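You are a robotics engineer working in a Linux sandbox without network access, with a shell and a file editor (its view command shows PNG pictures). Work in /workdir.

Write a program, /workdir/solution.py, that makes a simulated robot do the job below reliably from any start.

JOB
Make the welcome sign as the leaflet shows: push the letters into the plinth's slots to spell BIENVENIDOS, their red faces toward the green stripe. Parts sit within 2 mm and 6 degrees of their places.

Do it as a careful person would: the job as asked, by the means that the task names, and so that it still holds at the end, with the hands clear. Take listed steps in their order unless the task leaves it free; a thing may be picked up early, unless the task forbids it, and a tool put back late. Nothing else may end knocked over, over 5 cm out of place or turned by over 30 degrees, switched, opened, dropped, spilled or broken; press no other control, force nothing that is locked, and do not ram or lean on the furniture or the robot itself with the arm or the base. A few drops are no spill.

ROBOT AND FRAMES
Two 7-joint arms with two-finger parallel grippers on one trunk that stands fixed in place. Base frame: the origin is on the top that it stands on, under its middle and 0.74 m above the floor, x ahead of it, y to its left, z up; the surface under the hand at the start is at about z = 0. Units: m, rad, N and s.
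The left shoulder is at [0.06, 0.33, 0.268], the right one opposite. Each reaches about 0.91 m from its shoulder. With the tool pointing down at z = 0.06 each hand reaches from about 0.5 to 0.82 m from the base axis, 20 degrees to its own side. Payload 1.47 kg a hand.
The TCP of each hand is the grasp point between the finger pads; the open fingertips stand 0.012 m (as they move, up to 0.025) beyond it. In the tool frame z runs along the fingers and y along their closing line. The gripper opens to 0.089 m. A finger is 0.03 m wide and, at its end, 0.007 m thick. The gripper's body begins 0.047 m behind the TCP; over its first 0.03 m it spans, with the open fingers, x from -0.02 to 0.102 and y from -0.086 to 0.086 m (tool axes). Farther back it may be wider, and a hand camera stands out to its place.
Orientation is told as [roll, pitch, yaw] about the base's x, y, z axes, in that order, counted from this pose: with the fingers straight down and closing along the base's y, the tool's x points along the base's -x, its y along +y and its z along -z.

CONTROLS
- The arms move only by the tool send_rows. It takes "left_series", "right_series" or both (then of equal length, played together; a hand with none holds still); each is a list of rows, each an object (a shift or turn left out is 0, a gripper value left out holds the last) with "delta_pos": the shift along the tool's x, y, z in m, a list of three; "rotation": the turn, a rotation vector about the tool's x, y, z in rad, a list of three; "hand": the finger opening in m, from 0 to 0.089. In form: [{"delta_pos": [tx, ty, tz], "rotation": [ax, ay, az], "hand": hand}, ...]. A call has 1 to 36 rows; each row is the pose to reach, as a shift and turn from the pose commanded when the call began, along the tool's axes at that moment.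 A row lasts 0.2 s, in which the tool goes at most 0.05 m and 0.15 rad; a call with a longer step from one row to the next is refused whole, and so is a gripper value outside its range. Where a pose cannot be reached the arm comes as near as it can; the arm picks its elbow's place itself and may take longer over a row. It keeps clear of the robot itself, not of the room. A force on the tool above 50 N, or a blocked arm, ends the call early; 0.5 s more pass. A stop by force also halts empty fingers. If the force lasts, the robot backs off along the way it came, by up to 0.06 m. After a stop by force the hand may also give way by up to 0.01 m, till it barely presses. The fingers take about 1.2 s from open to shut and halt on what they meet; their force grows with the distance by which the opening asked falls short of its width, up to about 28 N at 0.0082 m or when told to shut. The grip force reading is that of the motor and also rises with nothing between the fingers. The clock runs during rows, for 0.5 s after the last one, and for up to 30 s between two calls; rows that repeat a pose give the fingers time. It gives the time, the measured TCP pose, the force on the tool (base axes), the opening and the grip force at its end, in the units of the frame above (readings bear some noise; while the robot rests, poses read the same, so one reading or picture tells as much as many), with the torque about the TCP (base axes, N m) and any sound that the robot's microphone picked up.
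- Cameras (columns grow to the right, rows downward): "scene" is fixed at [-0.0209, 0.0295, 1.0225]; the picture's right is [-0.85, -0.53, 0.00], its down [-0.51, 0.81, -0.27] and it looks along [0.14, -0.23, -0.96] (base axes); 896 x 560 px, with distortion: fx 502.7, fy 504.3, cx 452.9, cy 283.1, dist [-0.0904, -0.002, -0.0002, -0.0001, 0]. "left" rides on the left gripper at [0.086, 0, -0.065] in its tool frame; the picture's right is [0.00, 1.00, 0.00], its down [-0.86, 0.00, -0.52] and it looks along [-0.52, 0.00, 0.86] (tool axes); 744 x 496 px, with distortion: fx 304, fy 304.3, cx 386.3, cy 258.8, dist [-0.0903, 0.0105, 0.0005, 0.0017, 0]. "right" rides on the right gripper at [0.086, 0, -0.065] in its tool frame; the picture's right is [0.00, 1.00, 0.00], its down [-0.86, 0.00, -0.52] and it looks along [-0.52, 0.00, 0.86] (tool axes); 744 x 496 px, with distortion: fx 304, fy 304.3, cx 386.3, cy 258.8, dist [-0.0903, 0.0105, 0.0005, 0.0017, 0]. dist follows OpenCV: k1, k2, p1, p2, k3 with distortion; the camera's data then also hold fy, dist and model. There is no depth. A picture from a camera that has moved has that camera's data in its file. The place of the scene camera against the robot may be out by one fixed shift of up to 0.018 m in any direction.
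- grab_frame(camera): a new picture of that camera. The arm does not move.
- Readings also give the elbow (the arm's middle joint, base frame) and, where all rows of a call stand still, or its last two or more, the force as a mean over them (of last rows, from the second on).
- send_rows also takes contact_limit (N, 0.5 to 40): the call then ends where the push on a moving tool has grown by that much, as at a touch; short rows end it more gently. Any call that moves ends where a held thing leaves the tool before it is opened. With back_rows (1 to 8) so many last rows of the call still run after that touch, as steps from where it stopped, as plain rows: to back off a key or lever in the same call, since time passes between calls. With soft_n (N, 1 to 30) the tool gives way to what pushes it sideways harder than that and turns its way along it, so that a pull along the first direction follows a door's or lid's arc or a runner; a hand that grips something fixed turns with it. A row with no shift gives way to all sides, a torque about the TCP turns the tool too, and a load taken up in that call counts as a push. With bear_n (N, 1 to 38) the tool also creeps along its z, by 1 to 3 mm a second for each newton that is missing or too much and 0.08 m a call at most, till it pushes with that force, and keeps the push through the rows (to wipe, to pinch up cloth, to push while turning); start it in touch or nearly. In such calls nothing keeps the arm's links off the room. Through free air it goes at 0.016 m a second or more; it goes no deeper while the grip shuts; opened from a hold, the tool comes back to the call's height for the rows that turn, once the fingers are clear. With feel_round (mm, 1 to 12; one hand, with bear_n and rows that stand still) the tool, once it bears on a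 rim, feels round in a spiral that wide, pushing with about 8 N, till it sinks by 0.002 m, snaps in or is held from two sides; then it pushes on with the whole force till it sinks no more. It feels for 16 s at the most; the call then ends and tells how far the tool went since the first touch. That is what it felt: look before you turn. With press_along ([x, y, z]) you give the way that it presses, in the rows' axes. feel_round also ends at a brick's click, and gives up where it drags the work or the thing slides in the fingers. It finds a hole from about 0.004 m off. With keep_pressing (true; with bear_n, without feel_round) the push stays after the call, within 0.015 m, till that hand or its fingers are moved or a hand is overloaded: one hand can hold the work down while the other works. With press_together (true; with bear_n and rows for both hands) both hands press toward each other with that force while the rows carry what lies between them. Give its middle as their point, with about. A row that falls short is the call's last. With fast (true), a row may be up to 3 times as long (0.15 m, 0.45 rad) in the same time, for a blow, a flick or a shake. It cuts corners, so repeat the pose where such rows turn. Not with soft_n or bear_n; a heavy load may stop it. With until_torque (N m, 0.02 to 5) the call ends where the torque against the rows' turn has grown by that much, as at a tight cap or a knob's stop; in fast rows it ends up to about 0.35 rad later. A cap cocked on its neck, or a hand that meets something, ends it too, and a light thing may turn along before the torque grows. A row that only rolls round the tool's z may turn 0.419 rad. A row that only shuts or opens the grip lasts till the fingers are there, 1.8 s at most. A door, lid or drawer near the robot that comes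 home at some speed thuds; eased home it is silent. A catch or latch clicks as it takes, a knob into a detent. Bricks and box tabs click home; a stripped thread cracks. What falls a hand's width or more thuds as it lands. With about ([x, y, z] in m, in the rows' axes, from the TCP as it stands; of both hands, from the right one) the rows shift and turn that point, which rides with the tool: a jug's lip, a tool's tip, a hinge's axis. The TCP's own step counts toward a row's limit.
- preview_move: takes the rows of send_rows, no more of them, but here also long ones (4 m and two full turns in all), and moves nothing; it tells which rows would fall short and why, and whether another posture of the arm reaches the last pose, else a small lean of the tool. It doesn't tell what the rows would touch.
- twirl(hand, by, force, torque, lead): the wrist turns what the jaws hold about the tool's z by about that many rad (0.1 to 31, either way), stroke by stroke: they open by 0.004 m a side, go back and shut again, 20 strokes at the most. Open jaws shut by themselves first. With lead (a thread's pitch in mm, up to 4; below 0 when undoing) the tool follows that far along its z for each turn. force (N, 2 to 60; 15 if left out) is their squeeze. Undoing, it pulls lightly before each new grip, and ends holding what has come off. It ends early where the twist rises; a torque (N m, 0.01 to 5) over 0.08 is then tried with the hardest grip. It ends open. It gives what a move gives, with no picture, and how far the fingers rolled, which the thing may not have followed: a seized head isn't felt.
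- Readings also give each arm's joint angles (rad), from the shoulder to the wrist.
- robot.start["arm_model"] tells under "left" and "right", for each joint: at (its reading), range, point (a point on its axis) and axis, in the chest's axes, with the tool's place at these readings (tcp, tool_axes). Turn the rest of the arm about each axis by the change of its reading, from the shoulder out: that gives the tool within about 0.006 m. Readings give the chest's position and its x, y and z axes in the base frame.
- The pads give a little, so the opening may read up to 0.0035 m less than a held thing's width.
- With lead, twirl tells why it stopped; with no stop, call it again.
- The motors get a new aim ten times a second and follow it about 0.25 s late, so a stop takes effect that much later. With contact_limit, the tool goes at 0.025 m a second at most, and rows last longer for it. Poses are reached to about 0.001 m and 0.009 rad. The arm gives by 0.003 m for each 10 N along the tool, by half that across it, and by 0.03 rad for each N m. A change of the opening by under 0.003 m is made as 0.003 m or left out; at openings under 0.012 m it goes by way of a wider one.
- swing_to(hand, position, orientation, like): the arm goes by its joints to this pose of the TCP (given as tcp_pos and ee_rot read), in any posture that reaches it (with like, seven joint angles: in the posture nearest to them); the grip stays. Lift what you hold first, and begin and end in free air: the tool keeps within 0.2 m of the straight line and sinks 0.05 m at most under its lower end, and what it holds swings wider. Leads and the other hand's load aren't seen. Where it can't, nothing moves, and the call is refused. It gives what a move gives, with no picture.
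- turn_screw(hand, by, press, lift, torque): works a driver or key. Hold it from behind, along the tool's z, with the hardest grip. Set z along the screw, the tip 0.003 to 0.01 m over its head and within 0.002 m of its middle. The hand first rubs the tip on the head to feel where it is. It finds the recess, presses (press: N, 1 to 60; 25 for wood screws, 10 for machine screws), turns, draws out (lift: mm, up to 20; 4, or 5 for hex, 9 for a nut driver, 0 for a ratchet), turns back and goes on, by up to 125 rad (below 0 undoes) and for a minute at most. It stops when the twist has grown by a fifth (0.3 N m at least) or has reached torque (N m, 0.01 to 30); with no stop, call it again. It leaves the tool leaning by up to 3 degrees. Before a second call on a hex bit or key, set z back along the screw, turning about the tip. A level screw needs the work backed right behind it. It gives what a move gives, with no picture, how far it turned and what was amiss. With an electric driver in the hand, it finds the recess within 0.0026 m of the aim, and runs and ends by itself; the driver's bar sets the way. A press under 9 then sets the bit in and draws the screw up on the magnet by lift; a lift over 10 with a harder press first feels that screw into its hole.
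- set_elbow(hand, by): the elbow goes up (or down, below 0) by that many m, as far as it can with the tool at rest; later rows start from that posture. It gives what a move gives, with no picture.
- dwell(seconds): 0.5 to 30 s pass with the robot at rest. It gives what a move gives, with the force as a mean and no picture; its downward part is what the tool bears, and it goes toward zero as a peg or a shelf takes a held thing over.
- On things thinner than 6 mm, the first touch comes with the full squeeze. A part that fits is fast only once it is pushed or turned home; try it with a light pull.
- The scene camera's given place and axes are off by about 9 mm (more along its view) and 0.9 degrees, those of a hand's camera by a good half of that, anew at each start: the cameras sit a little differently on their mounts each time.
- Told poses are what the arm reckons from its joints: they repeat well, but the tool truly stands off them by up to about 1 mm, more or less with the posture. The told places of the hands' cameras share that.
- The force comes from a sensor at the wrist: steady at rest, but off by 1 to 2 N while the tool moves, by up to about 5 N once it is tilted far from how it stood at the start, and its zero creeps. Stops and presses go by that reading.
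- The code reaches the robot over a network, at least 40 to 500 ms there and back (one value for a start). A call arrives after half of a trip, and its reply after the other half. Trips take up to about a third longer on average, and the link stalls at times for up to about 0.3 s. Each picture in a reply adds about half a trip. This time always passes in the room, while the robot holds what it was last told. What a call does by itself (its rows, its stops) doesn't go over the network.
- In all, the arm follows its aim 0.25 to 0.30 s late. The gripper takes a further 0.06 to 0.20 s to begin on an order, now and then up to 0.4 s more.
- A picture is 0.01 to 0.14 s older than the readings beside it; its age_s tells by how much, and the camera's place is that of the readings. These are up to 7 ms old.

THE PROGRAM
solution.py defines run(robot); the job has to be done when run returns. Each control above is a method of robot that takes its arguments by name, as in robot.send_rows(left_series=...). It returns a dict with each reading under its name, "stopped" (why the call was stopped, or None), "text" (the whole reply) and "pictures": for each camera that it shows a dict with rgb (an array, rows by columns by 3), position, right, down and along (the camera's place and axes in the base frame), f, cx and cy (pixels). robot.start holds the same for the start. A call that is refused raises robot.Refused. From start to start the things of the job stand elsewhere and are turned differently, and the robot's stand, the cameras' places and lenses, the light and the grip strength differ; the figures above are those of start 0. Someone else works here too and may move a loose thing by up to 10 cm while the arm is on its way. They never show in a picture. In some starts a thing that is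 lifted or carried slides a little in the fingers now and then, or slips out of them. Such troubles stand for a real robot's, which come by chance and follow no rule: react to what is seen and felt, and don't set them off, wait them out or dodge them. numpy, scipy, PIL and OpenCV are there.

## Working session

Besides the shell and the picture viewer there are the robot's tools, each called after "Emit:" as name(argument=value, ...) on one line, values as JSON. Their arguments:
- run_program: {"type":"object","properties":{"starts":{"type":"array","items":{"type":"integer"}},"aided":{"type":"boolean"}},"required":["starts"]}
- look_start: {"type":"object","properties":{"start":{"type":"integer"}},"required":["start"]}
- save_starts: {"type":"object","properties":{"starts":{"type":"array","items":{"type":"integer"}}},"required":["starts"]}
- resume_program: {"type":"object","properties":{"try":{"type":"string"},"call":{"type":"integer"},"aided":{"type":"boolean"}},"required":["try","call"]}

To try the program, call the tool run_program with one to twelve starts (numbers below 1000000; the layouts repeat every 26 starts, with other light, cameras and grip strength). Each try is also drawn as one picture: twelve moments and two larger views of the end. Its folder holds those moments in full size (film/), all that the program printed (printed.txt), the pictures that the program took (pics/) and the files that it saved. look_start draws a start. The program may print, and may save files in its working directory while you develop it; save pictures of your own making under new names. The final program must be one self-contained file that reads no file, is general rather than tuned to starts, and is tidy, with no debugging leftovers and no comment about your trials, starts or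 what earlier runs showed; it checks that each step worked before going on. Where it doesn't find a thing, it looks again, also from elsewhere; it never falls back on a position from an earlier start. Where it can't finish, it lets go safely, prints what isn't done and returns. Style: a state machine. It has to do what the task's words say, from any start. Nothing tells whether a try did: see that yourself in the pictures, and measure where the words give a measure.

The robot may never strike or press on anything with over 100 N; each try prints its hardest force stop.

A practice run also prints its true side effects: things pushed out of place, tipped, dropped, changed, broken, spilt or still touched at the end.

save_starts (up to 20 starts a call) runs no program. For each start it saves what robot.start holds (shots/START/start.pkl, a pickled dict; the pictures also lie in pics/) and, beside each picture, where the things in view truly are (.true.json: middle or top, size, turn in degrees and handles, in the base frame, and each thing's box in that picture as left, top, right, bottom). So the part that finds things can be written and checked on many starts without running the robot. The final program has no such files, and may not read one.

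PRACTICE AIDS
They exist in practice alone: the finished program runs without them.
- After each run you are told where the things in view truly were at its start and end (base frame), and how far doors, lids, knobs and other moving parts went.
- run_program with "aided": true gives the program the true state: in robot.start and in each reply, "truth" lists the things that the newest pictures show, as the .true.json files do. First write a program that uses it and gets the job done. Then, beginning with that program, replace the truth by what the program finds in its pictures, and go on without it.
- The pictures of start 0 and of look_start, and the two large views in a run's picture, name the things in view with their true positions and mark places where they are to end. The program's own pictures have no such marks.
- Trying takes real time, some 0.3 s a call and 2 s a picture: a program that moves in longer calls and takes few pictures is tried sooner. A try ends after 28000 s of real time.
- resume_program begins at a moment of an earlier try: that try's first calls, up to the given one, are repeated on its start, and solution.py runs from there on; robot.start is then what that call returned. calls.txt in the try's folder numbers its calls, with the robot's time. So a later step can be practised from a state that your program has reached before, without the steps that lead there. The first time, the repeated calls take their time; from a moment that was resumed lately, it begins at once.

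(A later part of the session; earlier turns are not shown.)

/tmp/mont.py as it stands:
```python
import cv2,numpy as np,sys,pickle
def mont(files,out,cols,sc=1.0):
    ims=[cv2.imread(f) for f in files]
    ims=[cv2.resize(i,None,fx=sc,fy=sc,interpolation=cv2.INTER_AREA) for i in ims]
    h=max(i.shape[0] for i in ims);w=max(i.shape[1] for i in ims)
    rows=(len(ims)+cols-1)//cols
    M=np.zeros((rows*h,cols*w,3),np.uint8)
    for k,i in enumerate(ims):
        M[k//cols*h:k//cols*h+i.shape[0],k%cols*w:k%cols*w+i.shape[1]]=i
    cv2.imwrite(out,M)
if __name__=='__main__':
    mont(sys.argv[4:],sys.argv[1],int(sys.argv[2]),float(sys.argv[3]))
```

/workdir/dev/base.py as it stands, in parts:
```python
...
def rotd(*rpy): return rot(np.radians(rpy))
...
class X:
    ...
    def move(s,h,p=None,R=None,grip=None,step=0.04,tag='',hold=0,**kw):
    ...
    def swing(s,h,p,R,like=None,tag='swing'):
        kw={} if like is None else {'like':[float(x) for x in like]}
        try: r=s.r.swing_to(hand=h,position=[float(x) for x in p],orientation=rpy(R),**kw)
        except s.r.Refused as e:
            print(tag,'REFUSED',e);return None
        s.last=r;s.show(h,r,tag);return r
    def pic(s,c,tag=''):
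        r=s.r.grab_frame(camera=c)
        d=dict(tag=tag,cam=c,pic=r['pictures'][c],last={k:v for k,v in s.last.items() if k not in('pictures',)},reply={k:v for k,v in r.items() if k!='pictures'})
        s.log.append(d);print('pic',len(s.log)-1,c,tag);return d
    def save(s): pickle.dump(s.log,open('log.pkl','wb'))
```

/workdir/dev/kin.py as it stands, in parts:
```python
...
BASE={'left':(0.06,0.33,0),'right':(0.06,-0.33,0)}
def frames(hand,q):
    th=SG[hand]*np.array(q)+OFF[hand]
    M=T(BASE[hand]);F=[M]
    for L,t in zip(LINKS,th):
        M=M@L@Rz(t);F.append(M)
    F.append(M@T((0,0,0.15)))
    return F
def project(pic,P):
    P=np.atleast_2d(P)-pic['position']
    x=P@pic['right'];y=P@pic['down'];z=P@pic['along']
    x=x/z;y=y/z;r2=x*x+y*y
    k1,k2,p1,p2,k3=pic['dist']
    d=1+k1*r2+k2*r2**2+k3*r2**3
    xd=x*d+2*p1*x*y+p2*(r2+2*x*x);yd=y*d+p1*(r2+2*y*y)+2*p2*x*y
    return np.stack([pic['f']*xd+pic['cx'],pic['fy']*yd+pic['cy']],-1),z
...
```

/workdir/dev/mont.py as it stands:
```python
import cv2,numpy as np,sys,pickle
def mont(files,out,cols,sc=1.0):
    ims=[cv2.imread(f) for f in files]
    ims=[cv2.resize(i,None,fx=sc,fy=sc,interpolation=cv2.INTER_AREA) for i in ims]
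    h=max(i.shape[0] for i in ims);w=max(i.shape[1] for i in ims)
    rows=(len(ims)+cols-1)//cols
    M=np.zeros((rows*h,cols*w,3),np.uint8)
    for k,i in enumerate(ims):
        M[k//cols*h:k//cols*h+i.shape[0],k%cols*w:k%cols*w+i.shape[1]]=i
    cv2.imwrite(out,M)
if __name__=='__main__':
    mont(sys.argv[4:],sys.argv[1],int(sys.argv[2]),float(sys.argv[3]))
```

```bash
cd /workdir; P=runs/005_start9/pics; python3 dev/mont.py dev/m1.png 2 1.0 $P/{003,006,008,010,013,015}_left.png;  python3 dev/mont.py dev/m2.png 2 1.0 $P/{018,021,024,029}_left.png $P/016_scene.png $P/030_scene.png
```

```text
(no output)
```

View /workdir/dev/m1.png

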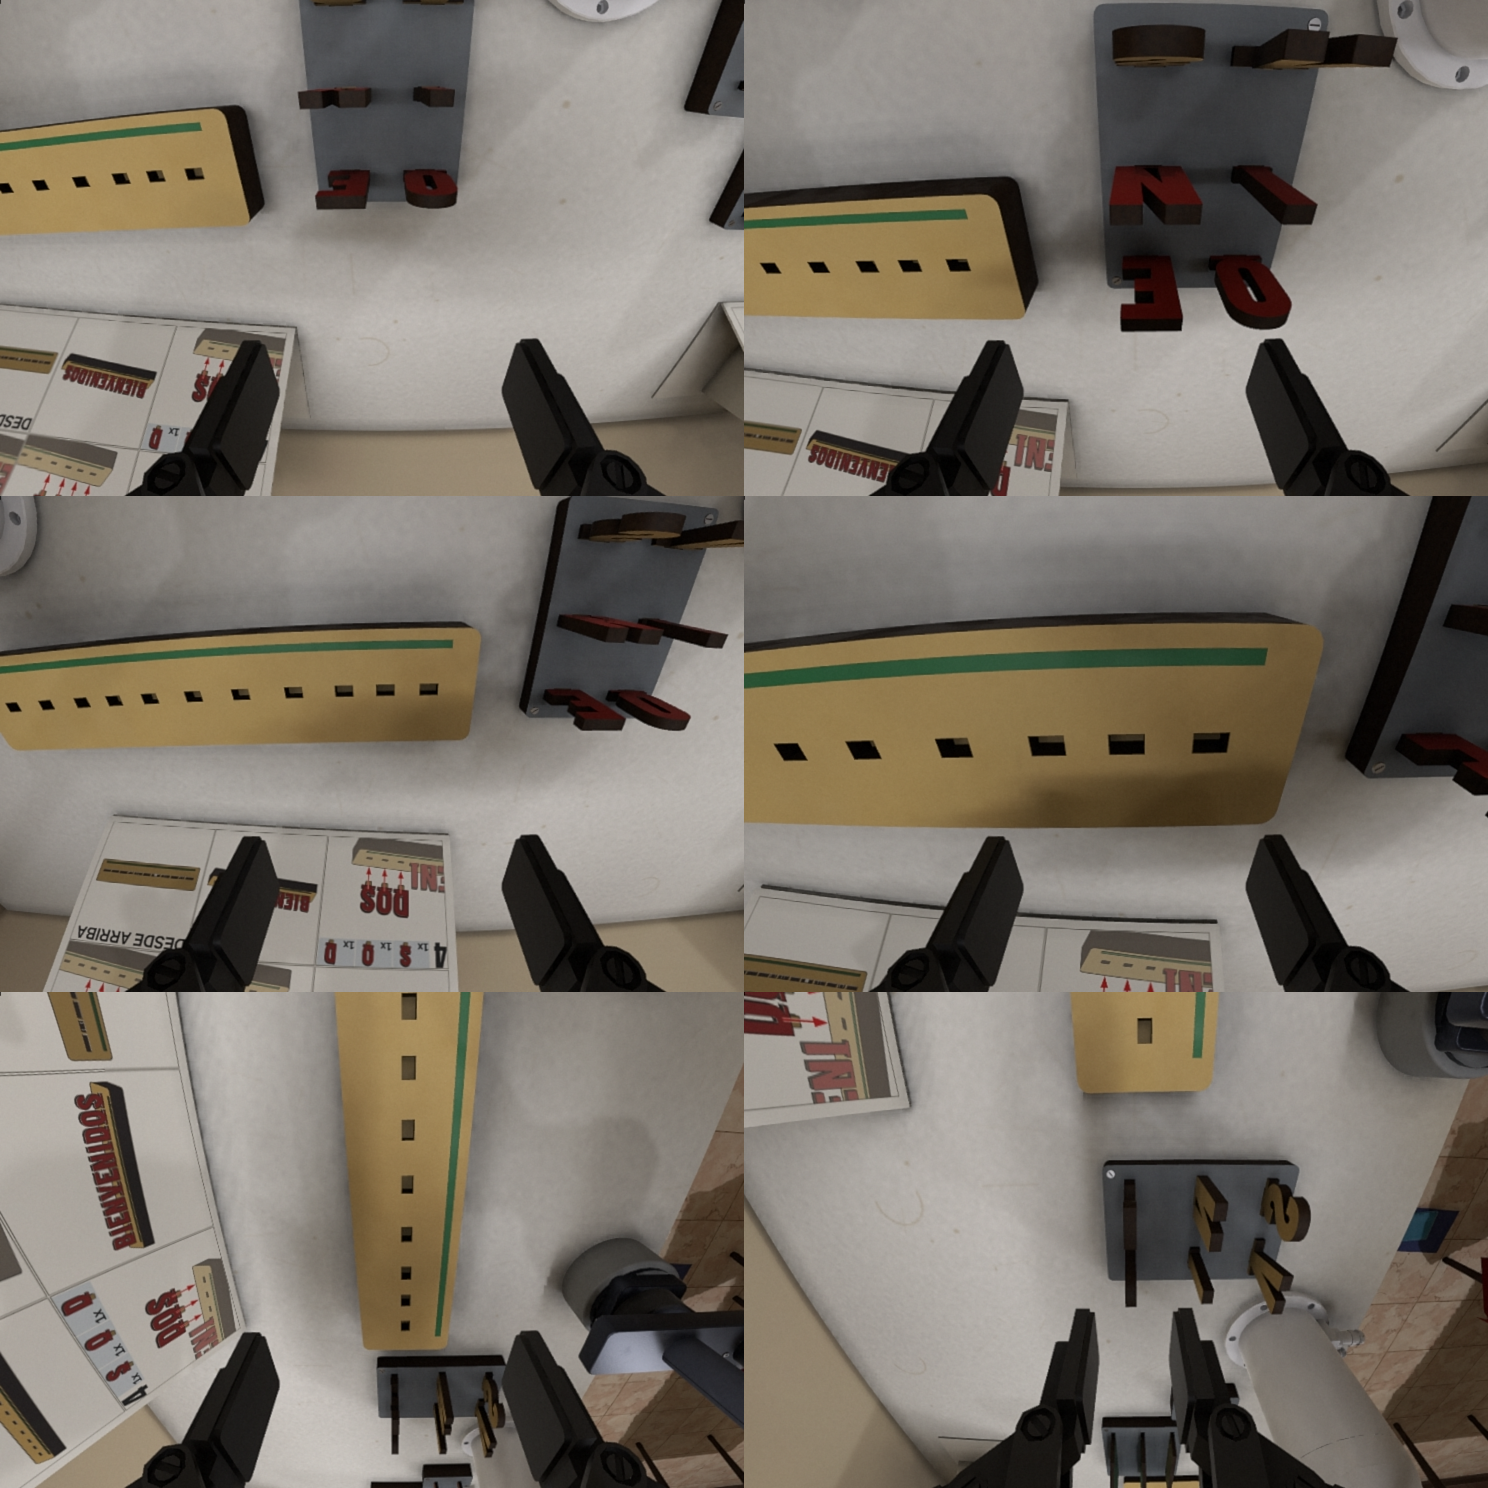

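View /workdir/dev/m2.png

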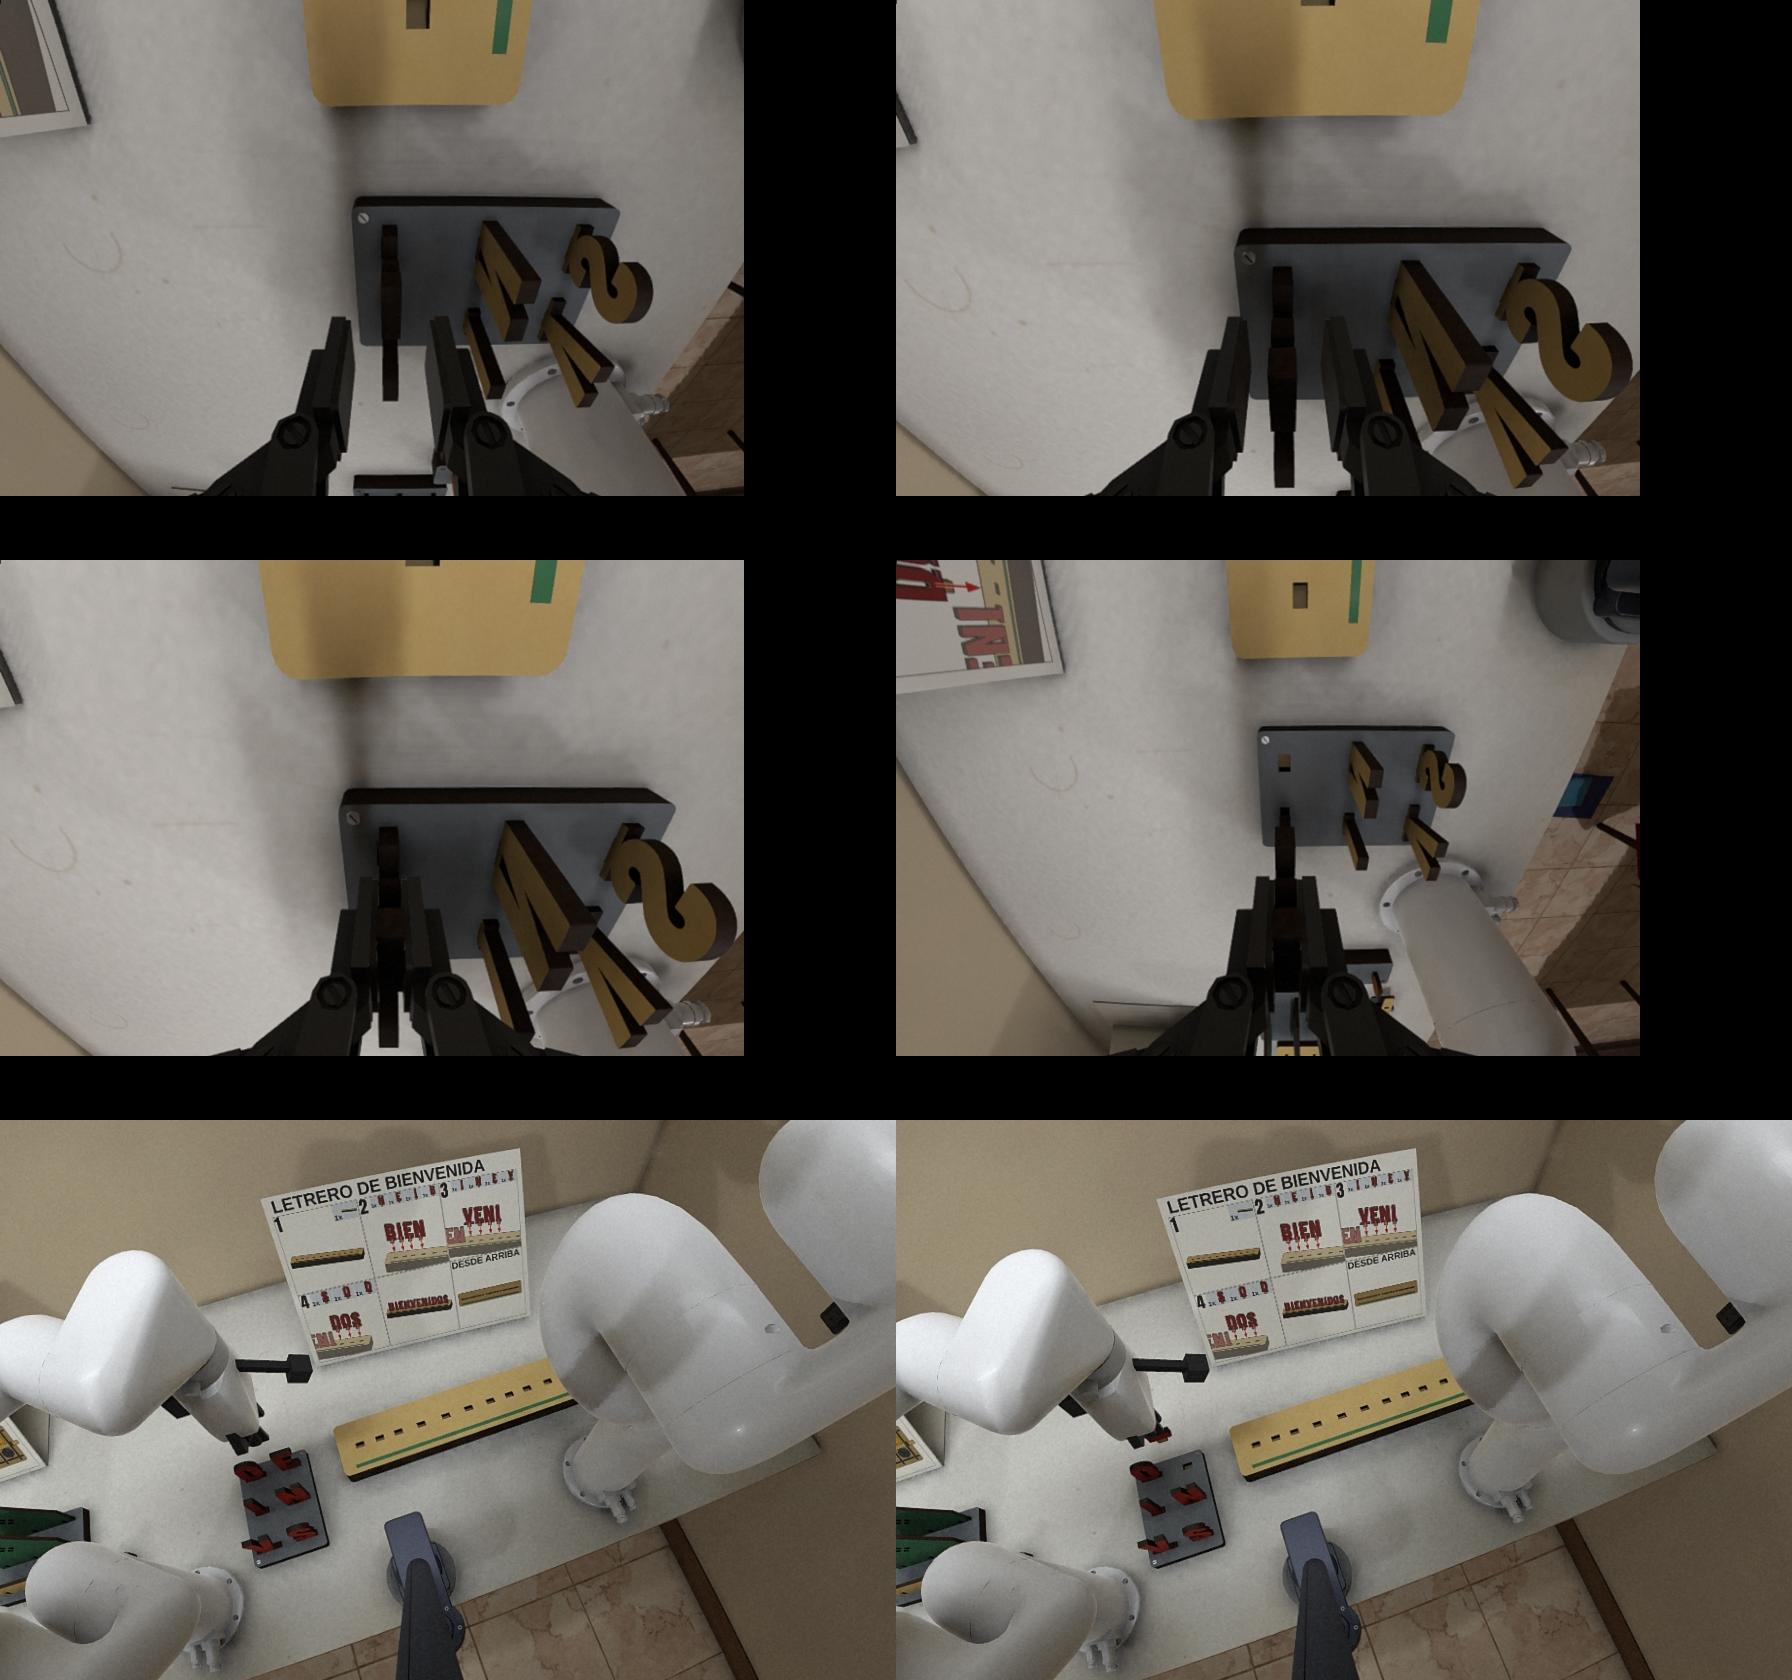

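```bash
cd /workdir; cat dev/base.py > solution.py; cat >> solution.py <<'E'
def look(eye,target,up=(0,0,1)):
    # tool pose so the hand camera sits at eye and looks at target
    eye=np.array(eye,float);a=np.array(target,float)-eye;a/=np.linalg.norm(a)
    up=np.array(up,float);dn=up-a*(a@up);dn/=np.linalg.norm(dn)   # camera 'down' points to 'up'
    rt=np.cross(dn,a)
    C=np.array([[0,1,0],[-0.856,0,-0.517],[-0.517,0,0.856]]).T
    R=np.stack([rt,dn,a],1)@C.T
    R=Rot.from_matrix(R).as_matrix()
    return eye-R@np.array([0.086,0,-0.065]),R
def run(robot):
    x=X(robot);h='left'
    x.move(h,[0.3,0.05,0.33],rotd(0,0,0))
    for eye,t,up in [((0.25,-0.1,0.3),(0.5,-0.14,0.13),(0,0,1)),((0.3,0.1,0.3),(0.06,-0.33,0.25),(0,0,1)),((0.45,0.0,0.45),(0.06,-0.33,0.3),(0,0,1)),((0.4,0.0,0.35),(0.0,0.0,0.3),(0,0,1)),((0.1,0.3,0.5),(0.0,-0.1,0.3),(0,0,1)),((0.3,0.25,0.35),(0.3,0.6,0.05),(0,0,1))]:
        p,R=look(eye,t,up)
        if x.swing(h,p,R): x.pic(h);x.pic('scene')
    x.swing(h,[0.3,0.1,0.3],rotd(0,0,90),like=[0.5,-0.4,0.1,2.1,0,1.4,-0.9])
    h='right'
    for eye,t,up in [((0.3,-0.3,0.35),(0.15,0.25,0.35),(0,0,1)),((0.45,-0.2,0.4),(0.15,0.2,0.35),(0,0,1)),((0.15,-0.15,0.4),(0.2,0.2,0.35),(0,0,1)),((0.3,-0.4,0.35),(0.0,0.0,0.35),(0,0,1))]:
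        p,R=look(eye,t,up)
        if x.swing(h,p,R): x.pic(h);x.pic('scene')
    x.save()
E
```

```text
(no output)
```

Emit:
run_program(starts=[20])

```text
start 20: the program ran to its end; ended at 37 s after 32 calls; force stops 0; side effects: none; picture: runs/006_start20/film.png
truly, at the start (base frame, m): sign plinth middle [0.233, -0.187, 0.019], turned -89.0 degrees; red letter b middle [0.175, -0.52, 0.043], turned -90.0 degrees; red letter i middle [0.175, 0.21, 0.043], turned -90.0 degrees; red letter e middle [0.235, 0.15, 0.043], turned -90.0 degrees; red letter n middle [0.115, -0.46, 0.043], turned -90.0 degrees; red letter v middle [0.115, 0.21, 0.043], turned -90.0 degrees; red letter e middle [0.235, -0.52, 0.043], turned -90.0 degrees; red letter n middle [0.175, 0.15, 0.043], turned -90.0 degrees; red letter i middle [0.175, -0.46, 0.043], turned -90.0 degrees; red letter d middle [0.115, -0.52, 0.043], turned -90.0 degrees; red letter o middle [0.235, 0.21, 0.043], turned -90.0 degrees; red letter s middle [0.115, 0.15, 0.043], turned -90.0 degrees; leaflet middle [0.482, -0.108, 0.133], turned -85.0 degrees
truly, at the end (base frame, m): sign plinth middle [0.233, -0.187, 0.019], turned -89.0 degrees; red letter b middle [0.175, -0.52, 0.043], turned -90.0 degrees; red letter i middle [0.175, 0.21, 0.043], turned -90.0 degrees; red letter e middle [0.235, 0.15, 0.043], turned -90.0 degrees; red letter n middle [0.115, -0.46, 0.043], turned -90.0 degrees; red letter v middle [0.115, 0.21, 0.043], turned -90.0 degrees; red letter e middle [0.235, -0.52, 0.043], turned -90.0 degrees; red letter n middle [0.175, 0.15, 0.043], turned -90.0 degrees; red letter i middle [0.175, -0.46, 0.043], turned -90.0 degrees; red letter d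 middle [0.115, -0.52, 0.043], turned -90.0 degrees; red letter o middle [0.235, 0.21, 0.043], turned -90.0 degrees; red letter s middle [0.115, 0.15, 0.043], turned -90.0 degrees; leaflet middle [0.482, -0.108, 0.133], turned -85.0 degrees
398, -2.297] stop None pics [] ["left joints allow a turn about the tool's z of: [0.873, -6.109]"]
swing 4.3 left [0.3534, -0.1169, 0.2778] [-0.002, -0.431, -0.157] F [0.0, -0.1, 0.0] M [0.02, 0.02, 0.0] gap 0.0888 0.0 q [1.096, 0.005, 0.016, 1.991, -0.438, 0.93, -1.96] stop None pics [] []
pic 0 left 
pic 1 scene 
swing 8.8 left [0.249, 0.0101, 0.3293] [0.005, -0.927, -2.086] F [0.4, 0.1, 0.0] M [-0.01, 0.04, -0.02] gap 0.0888 0.1 q [0.236, -0.529, 0.223, 2.449, 1.047, 1.45, 1.208] stop None pics [] []
pic 2 left 
pic 3 scene 
swing 11.1 left [0.3685, -0.0692, 0.4606] [0.0, -0.74, -2.44] F [0.4, -0.1, 0.5] M [0.02, 0.0, -0.03] gap 0.0888 0.0 q [0.316, 0.229, 0.311, 1.264, 0.667, 1.808, 1.44] stop None pics [] []
pic 4 left 
pic 5 scene 
swing 12.6 left [0.2951, -0.0001, 0.3776] [-0.005, -0.901, -3.137] F [-0.2, 0.4, 0.1] M [-0.04, -0.01, 0.04] gap 0.0888 0.2 q [0.106, 0.337, 0.644, 1.412, 0.463, 2.1, 0.897] stop None pics [] []
pic 6 left 
pic 7 scene 
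swing 19.0 left [0.0738, 0.1961, 0.4928] [0.002, -0.576, -1.815] F [0.1, 0.2, 0.4] M [0.01, 0.02, 0.0] gap 0.0888 0.1 q [0.981, -0.801, -0.103, 1.918, -2.768, -1.646, -0.82] stop None pics [] []
pic 8 left 
pic 9 scene 
swing 22.7 left [0.2998, 0.3526, 0.3152] [0.002, -0.314, 1.569] F [0.0, -0.3, 0.4] M [0.01, 0.03, 0.0] gap 0.0888 0.1 q [-1.438, -0.84, 0.883, 2.14, -2.765, -1.401, 0.855] stop None pics [] []
pic 10 left 
pic 11 scene 
swing 27.0 left [0.2994, 0.0999, 0.2999] [-0.001, -0.004, 1.571] F [-0.1, -0.1, 0.1] M [0.02, 0.0, -0.01] gap 0.0888 0.1 q [0.672, -0.503, 0.075, 2.304, 0.033, 1.34, -0.84] stop None pics [] []
swing 28.9 right [0.2735, -0.2024, 0.3905] [0.007, -1.025, 1.832] F [0.4, -0.9, 0.1] M [0.06, 0.0, 0.01] gap 0.0888 0.0 q [-0.44, -0.653, 0.056, 2.391, 0.873, 2.025, 1.037] stop None pics [] []
pic 12 right 
pic 13 scene 
swing 31.3 right [0.3869, -0.1175, 0.4299] [-0.003, -0.93, 2.217] F [0.3, -0.8, -0.2] M [0.09, 0.03, -0.03] gap 0.0888 0.1 q [0.145, -0.073, -0.065, 1.754, 0.808, 1.937, 1.121] stop None pics [] []
pic 14 right 
pic 15 scene 
swing 34.5 right [0.1647, -0.0462, 0.4261] [0.004, -0.887, 1.428] F [-0.1, -0.5, -0.1] M [0.06, -0.02, -0.01] gap 0.0888 0.0 q [0.773, -1.257, 0.112, 2.667, 0.656, 1.014, 2.417] stop None pics [] []
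pic 16 right 
pic 17 scene 
swing 36.7 right [0.2405, -0.32, 0.3898] [0.003, -1.028, 2.211] F [0.4, -1.1, 0.1] M [0.07, -0.01, -0.03] gap 0.0888 0.0 q [0.92, -0.962, -0.979, 2.187, 0.244, 1.991, 1.356] stop None pics [] []
pic 18 right 
pic 19 scene
```

```bash
cd /workdir; cat > dev/ovl.py <<'E'
import sys;sys.path.insert(0,'dev')
from kin import *
import importlib
# capsules: (frame, a, b, r)
CAPS=[(0,(0,0,0),(0,0,0.16),0.047),
(1,(0,0,-0.11),(0,0,0.0),0.047),(1,(0,-0.01,0),(0,0.04,0),0.05),
(2,(0,0,0.06),(0,-0.09,0.075),0.047),(2,(0,-0.09,0.075),(0,-0.16,0.0),0.047),(2,(0,-0.16,0),(0,-0.2,0),0.045),
(3,(0,0,-0.1),(0,0,-0.04),0.045),(3,(0,0,-0.04),(0.0525,0,0),0.045),(3,(0.0525,0.01,0),(0.0525,-0.04,0),0.045),
(4,(0,0,0.06),(0.0775,-0.03,0.06),0.04),(4,(0.0775,-0.03,0.06),(0.0775,-0.12,0),0.04),(4,(0.0775,-0.12,0),(0.0775,-0.17,0),0.04),
(5,(0,0,-0.17),(0,0,-0.12),0.04),(5,(0,0,-0.12),(0,0.05,-0.06),0.035),(5,(0,0.05,-0.06),(0,0.05,0),0.035),
(6,(0,0,-0.02),(0,0,0.02),0.04),(6,(0,0,0),(0.076,0,0),0.04),(6,(0.076,0,0),(0.076,0.07,0),0.04),
(8,(0,0,-0.15),(0,0,-0.08),0.04)]
def draw(pic,qs,caps=CAPS,sc=1.5):
    im=cv2.resize(np.ascontiguousarray(pic['rgb'][...,::-1]),None,fx=sc,fy=sc)
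    for hand,q in qs.items():
        F=frames(hand,q)
        for k in sorted(set(c[0] for c in caps)):
            m=np.zeros(im.shape[:2],np.uint8)
            for f,a,b,r in caps:
                if f!=k: continue
                for t in np.linspace(0,1,12):
                    c=(F[f]@np.r_[np.array(a)*(1-t)+np.array(b)*t,1])[:3]
                    v=c-pic['position'];d=np.linalg.norm(v);v/=d
                    if d<r*1.3 or v@pic['along']<0.5: continue
                    e1=np.cross(v,[0.1,0.2,1]);e1/=np.linalg.norm(e1);e2=np.cross(v,e1)
                    an=np.linspace(0,6.28,24)[:,None]
                    rr=r*d/np.sqrt(d*d-r*r)
                    uv,z=project(pic,c+rr*(np.cos(an)*e1+np.sin(an)*e2))
                    cv2.fillPoly(m,[((uv+.5)*sc).astype(np.int32)],255)
            cs,_=cv2.findContours(m,cv2.RETR_EXTERNAL,cv2.CHAIN_APPROX_NONE)
            col=[(0,0,255),(0,160,0),(255,0,0),(0,140,255),(255,0,255),(200,200,0),(0,0,120),(0,0,0),(0,255,255)][k]
            cv2.drawContours(im,cs,-1,col,1)
    return im
if __name__=='__main__':
    L=pickle.load(open('runs/006_start20/log.pkl','rb'))
    ims=[]
    for i in map(int,sys.argv[1:]):
        d=L[i];qs={h:d['last'][h+'_joint angles'] for h in('left','right') if h!=d['cam']}
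        cv2.imwrite(f'/tmp/o{i}.png',draw(d['pic'],qs,sc=1.25));ims.append(f'/tmp/o{i}.png')
    from mont import mont
    mont(ims,'dev/m1.png',2)
E
python3 dev/ovl.py 2 4 6 12 14 16; python3 -c "
import pickle,cv2
L=pickle.load(open('runs/006_start20/log.pkl','rb'))
cv2.imwrite('/tmp/a.png',L[0]['pic']['rgb'][::-1,::-1,::-1]);cv2.imwrite('/tmp/b.png',L[10]['pic']['rgb'][::-1,::-1,::-1]);cv2.imwrite('/tmp/c.png',L[18]['pic']['rgb'][::-1,::-1,::-1]);cv2.imwrite('/tmp/d.png',L[13]['pic']['rgb'][...,::-1])"; python3 dev/mont.py dev/m2.png 2 1.0 /tmp/{a,b,c,d}.png
```

```text
(no output)
```

View /workdir/dev/m1.png

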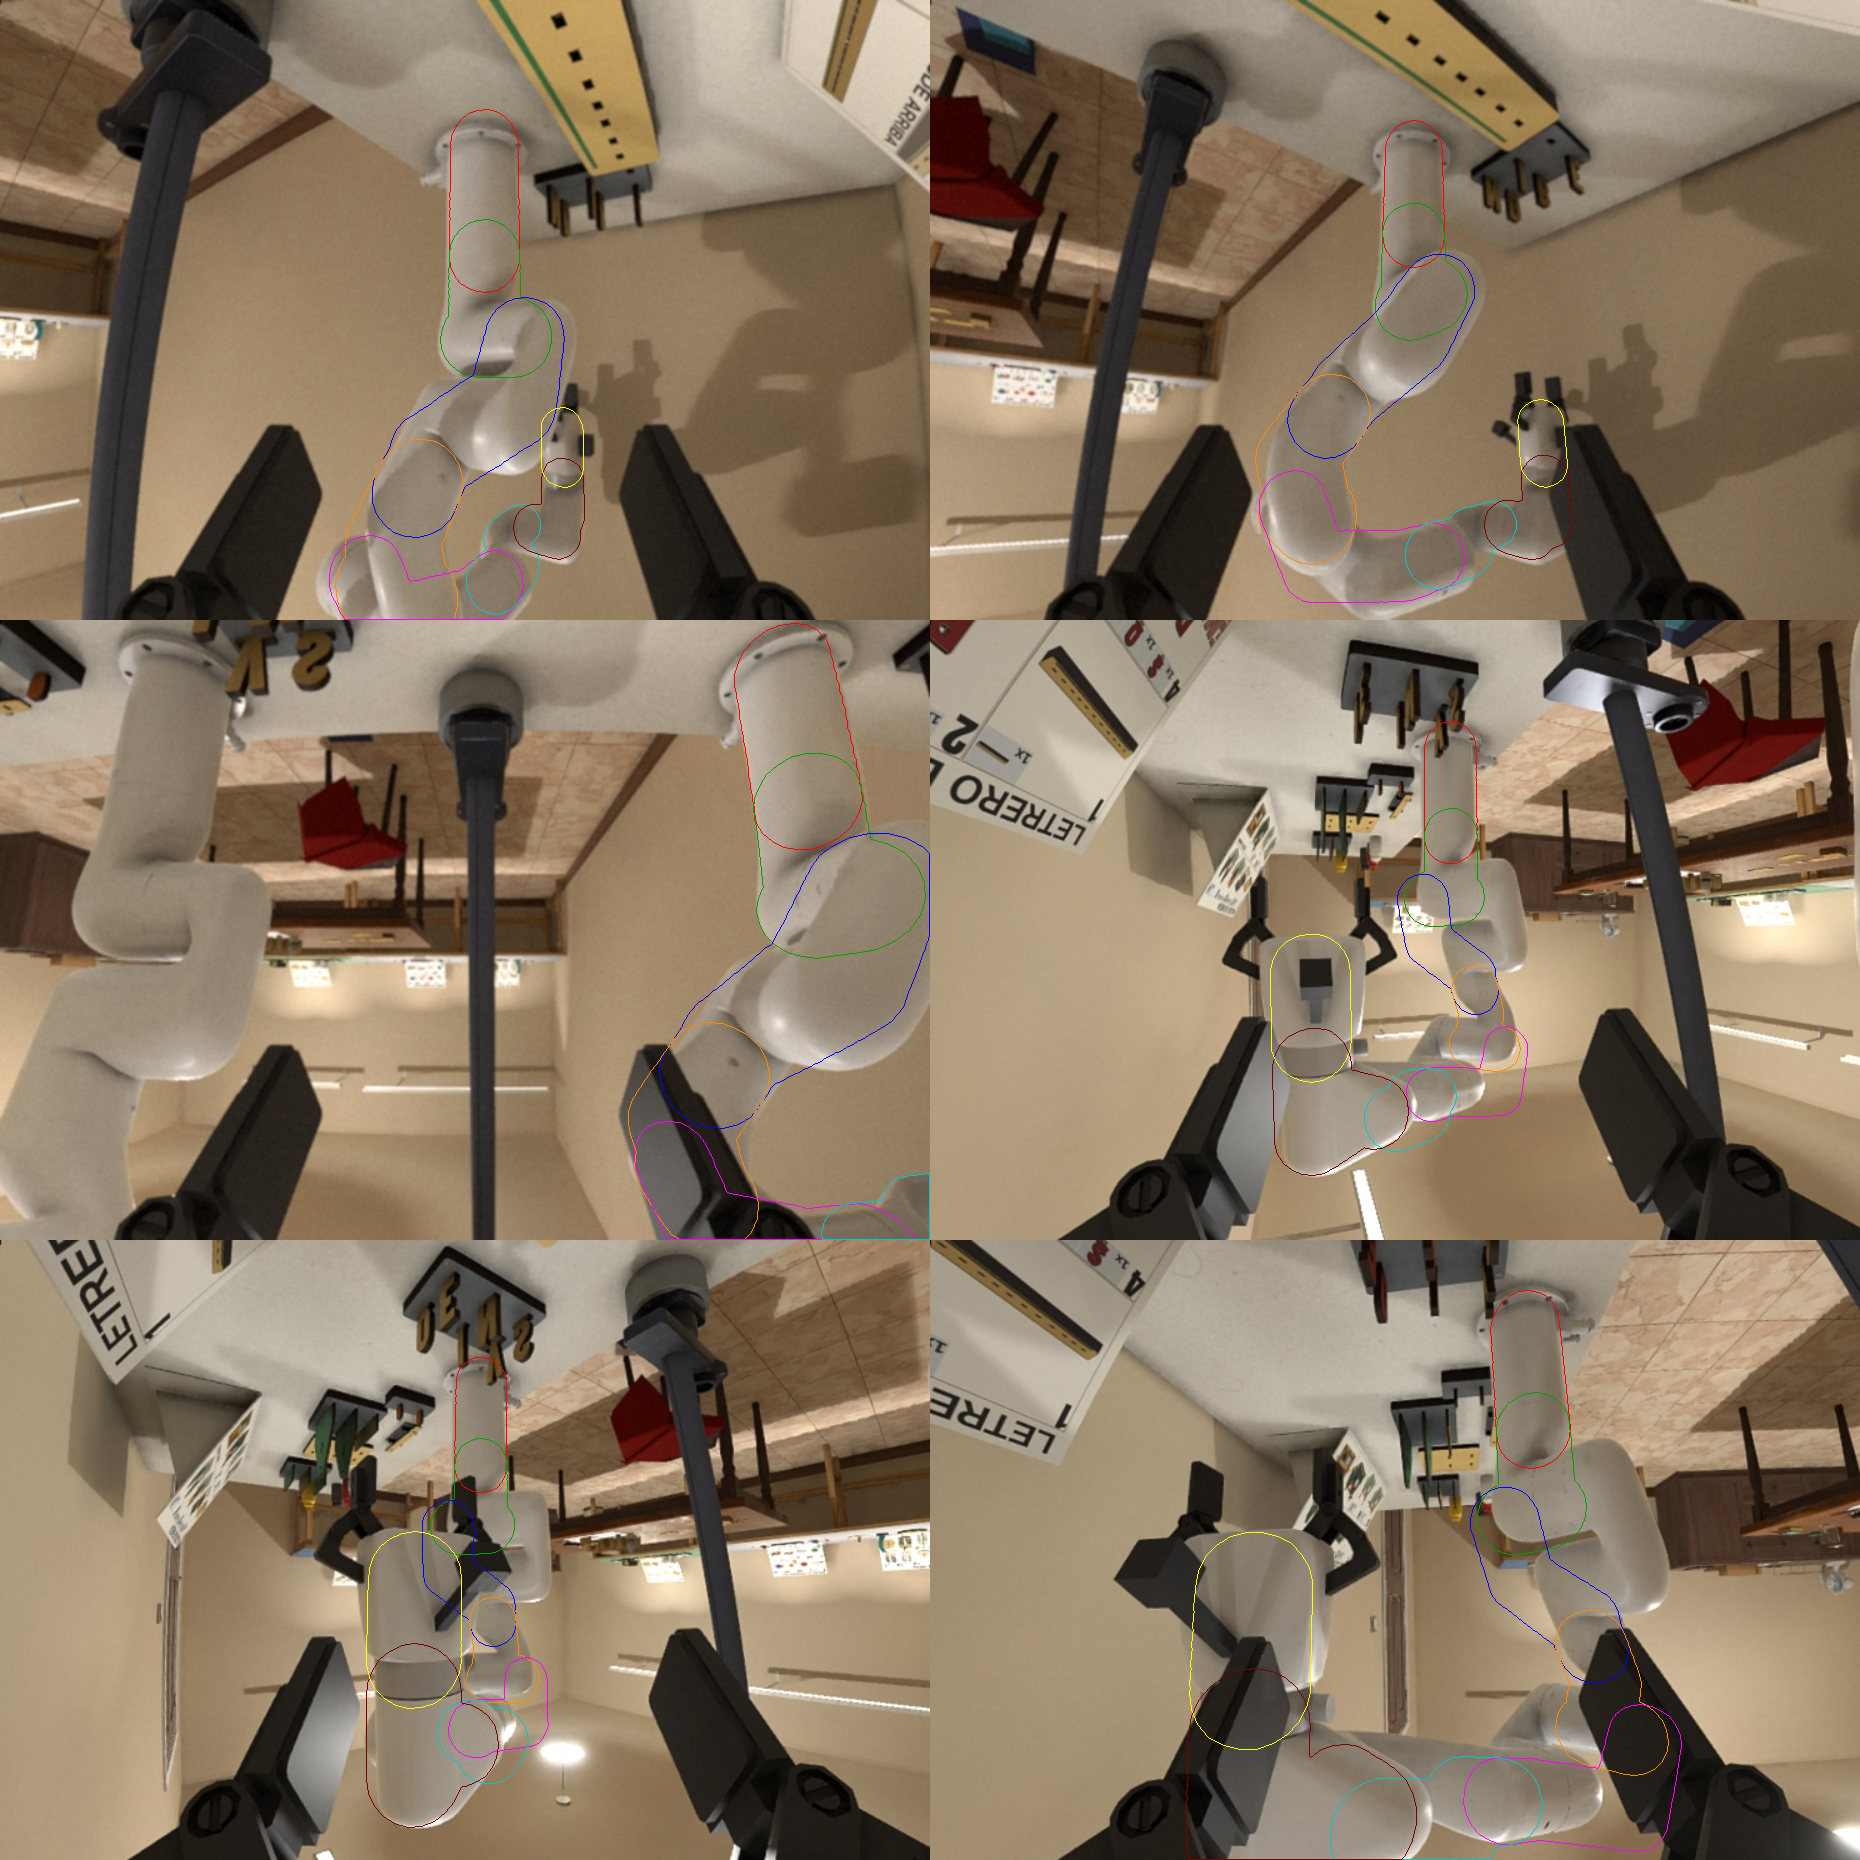

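View /workdir/dev/m2.png

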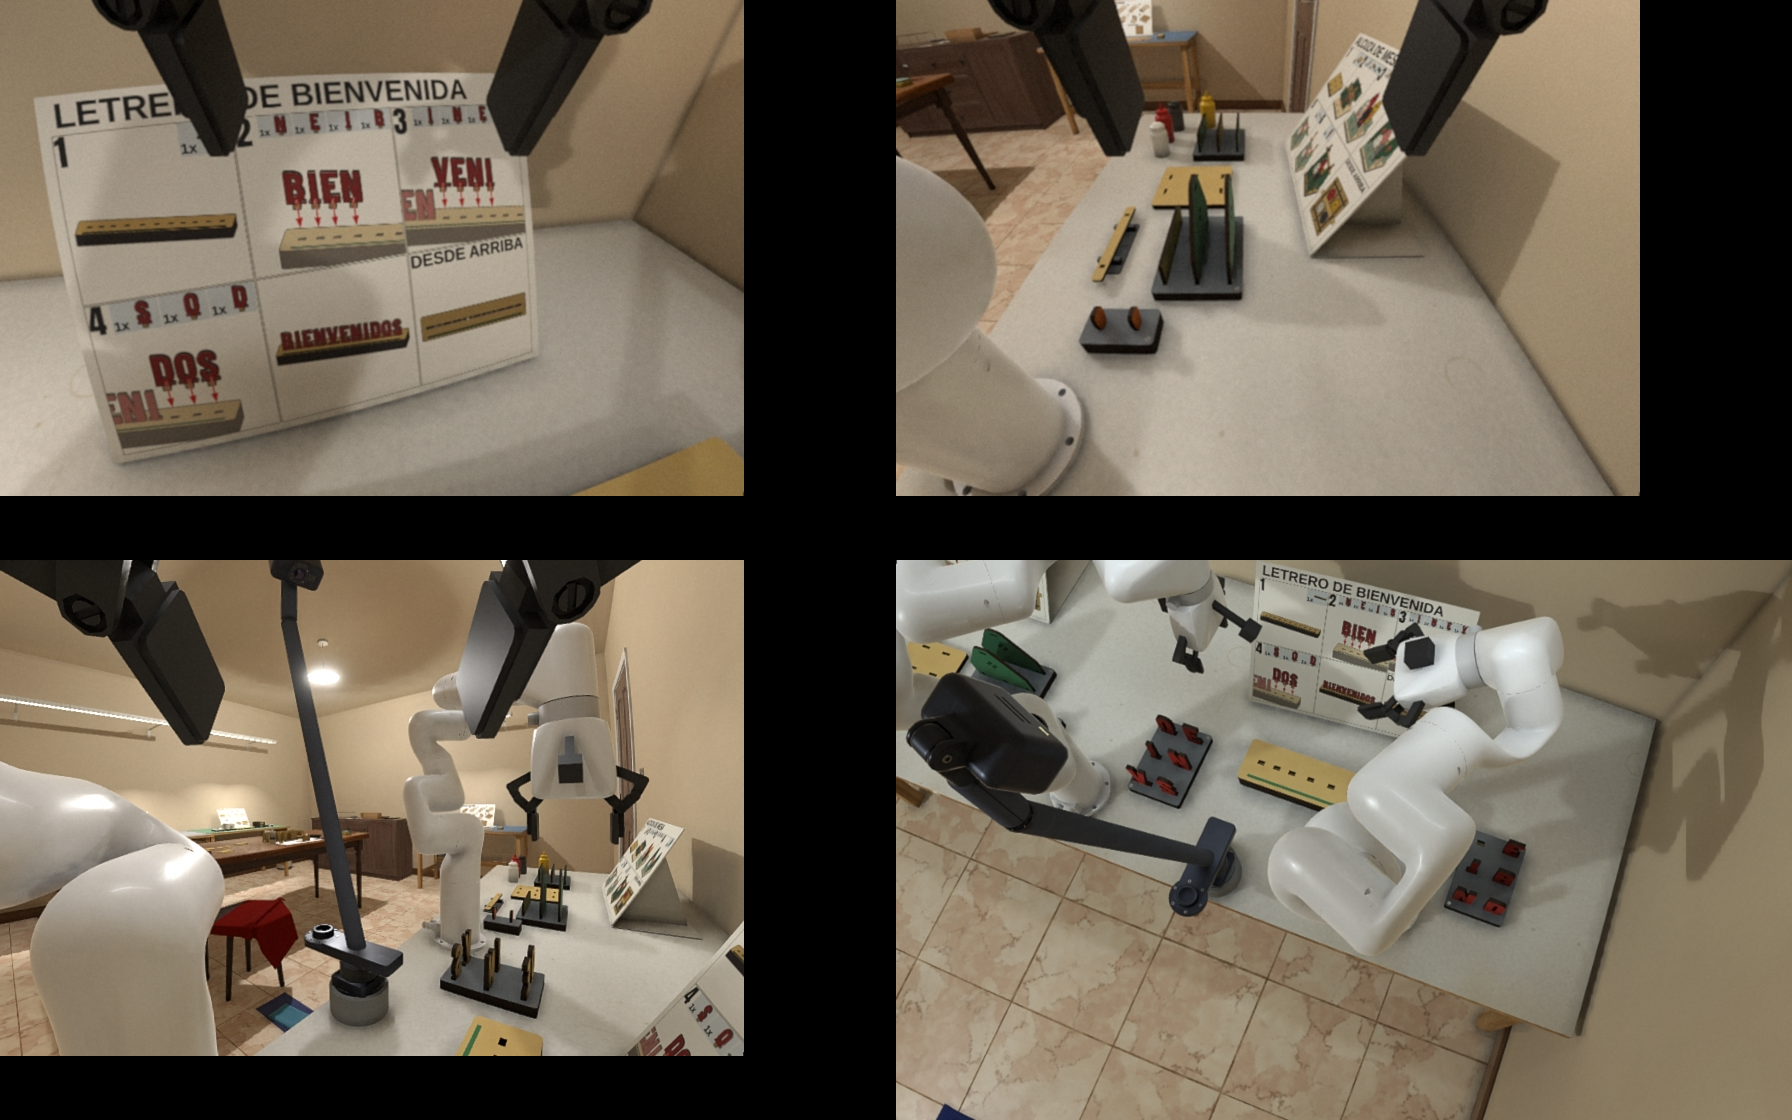

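```bash
cd /workdir; python3 - <<'E'
import re
s=open('dev/kin.py').read()
s=s.replace('''def frames(hand,q):
''','''MIR=np.diag([1.,-1,1,1])
def frames(hand,q):
    if hand=='left':
        F=[MIR@f for f in frames('right',q)];F[-1]=F[-1]@MIR;return F
''')
open('dev/kin.py','w').write(s)
s=open('dev/ovl.py').read()
a=s.index('CAPS=');b=s.index('def draw')
s=s[:a]+'''CAPS=[(0,(0,0,0),(0,0,0.16),0.046),
(1,(0,0,-0.11),(0,0,0.0),0.046),(1,(0,-0.012,0),(0,0.04,0),0.048),
(2,(0,0,0.07),(0,-0.125,0.07),0.048),(2,(0,-0.125,0.07),(0,-0.125,0.0),0.048),(2,(0,-0.125,0),(0,-0.19,0),0.044),
(3,(0,0,-0.1),(0.0525,0,0),0.044),(3,(0.0525,0.01,0),(0.0525,-0.03,0),0.044),
(4,(0,0,0.055),(0.0775,-0.03,0.03),0.042),(4,(0.0775,-0.03,0.03),(0.0775,-0.09,0),0.04),(4,(0.0775,-0.09,0),(0.0775,-0.17,0),0.04),
(5,(0,0,-0.17),(0,0.0,-0.13),0.04),(5,(0,0,-0.13),(0,0.055,-0.05),0.033),(5,(0,0.055,-0.05),(0,0.055,0),0.035),
(6,(0,0,-0.01),(0,0,0.02),0.04),(6,(0,0,0),(0.076,-0.01,0),0.04),(6,(0.076,-0.01,0),(0.076,0.07,0),0.04),
(8,(0,0,-0.15),(0,0,-0.08),0.04),(8,(0,-0.015,-0.08),(0,0.015,-0.08),0.038),(8,(0.086,0,-0.072),(0.04,0,-0.125),0.018)]
'''+s[b:]
s=s.replace("sc=1.25","sc=1.0")
open('dev/ovl.py','w').write(s)
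E
python3 dev/ovl.py 2 18 1 13 15 17
```

```text
(no output)
```

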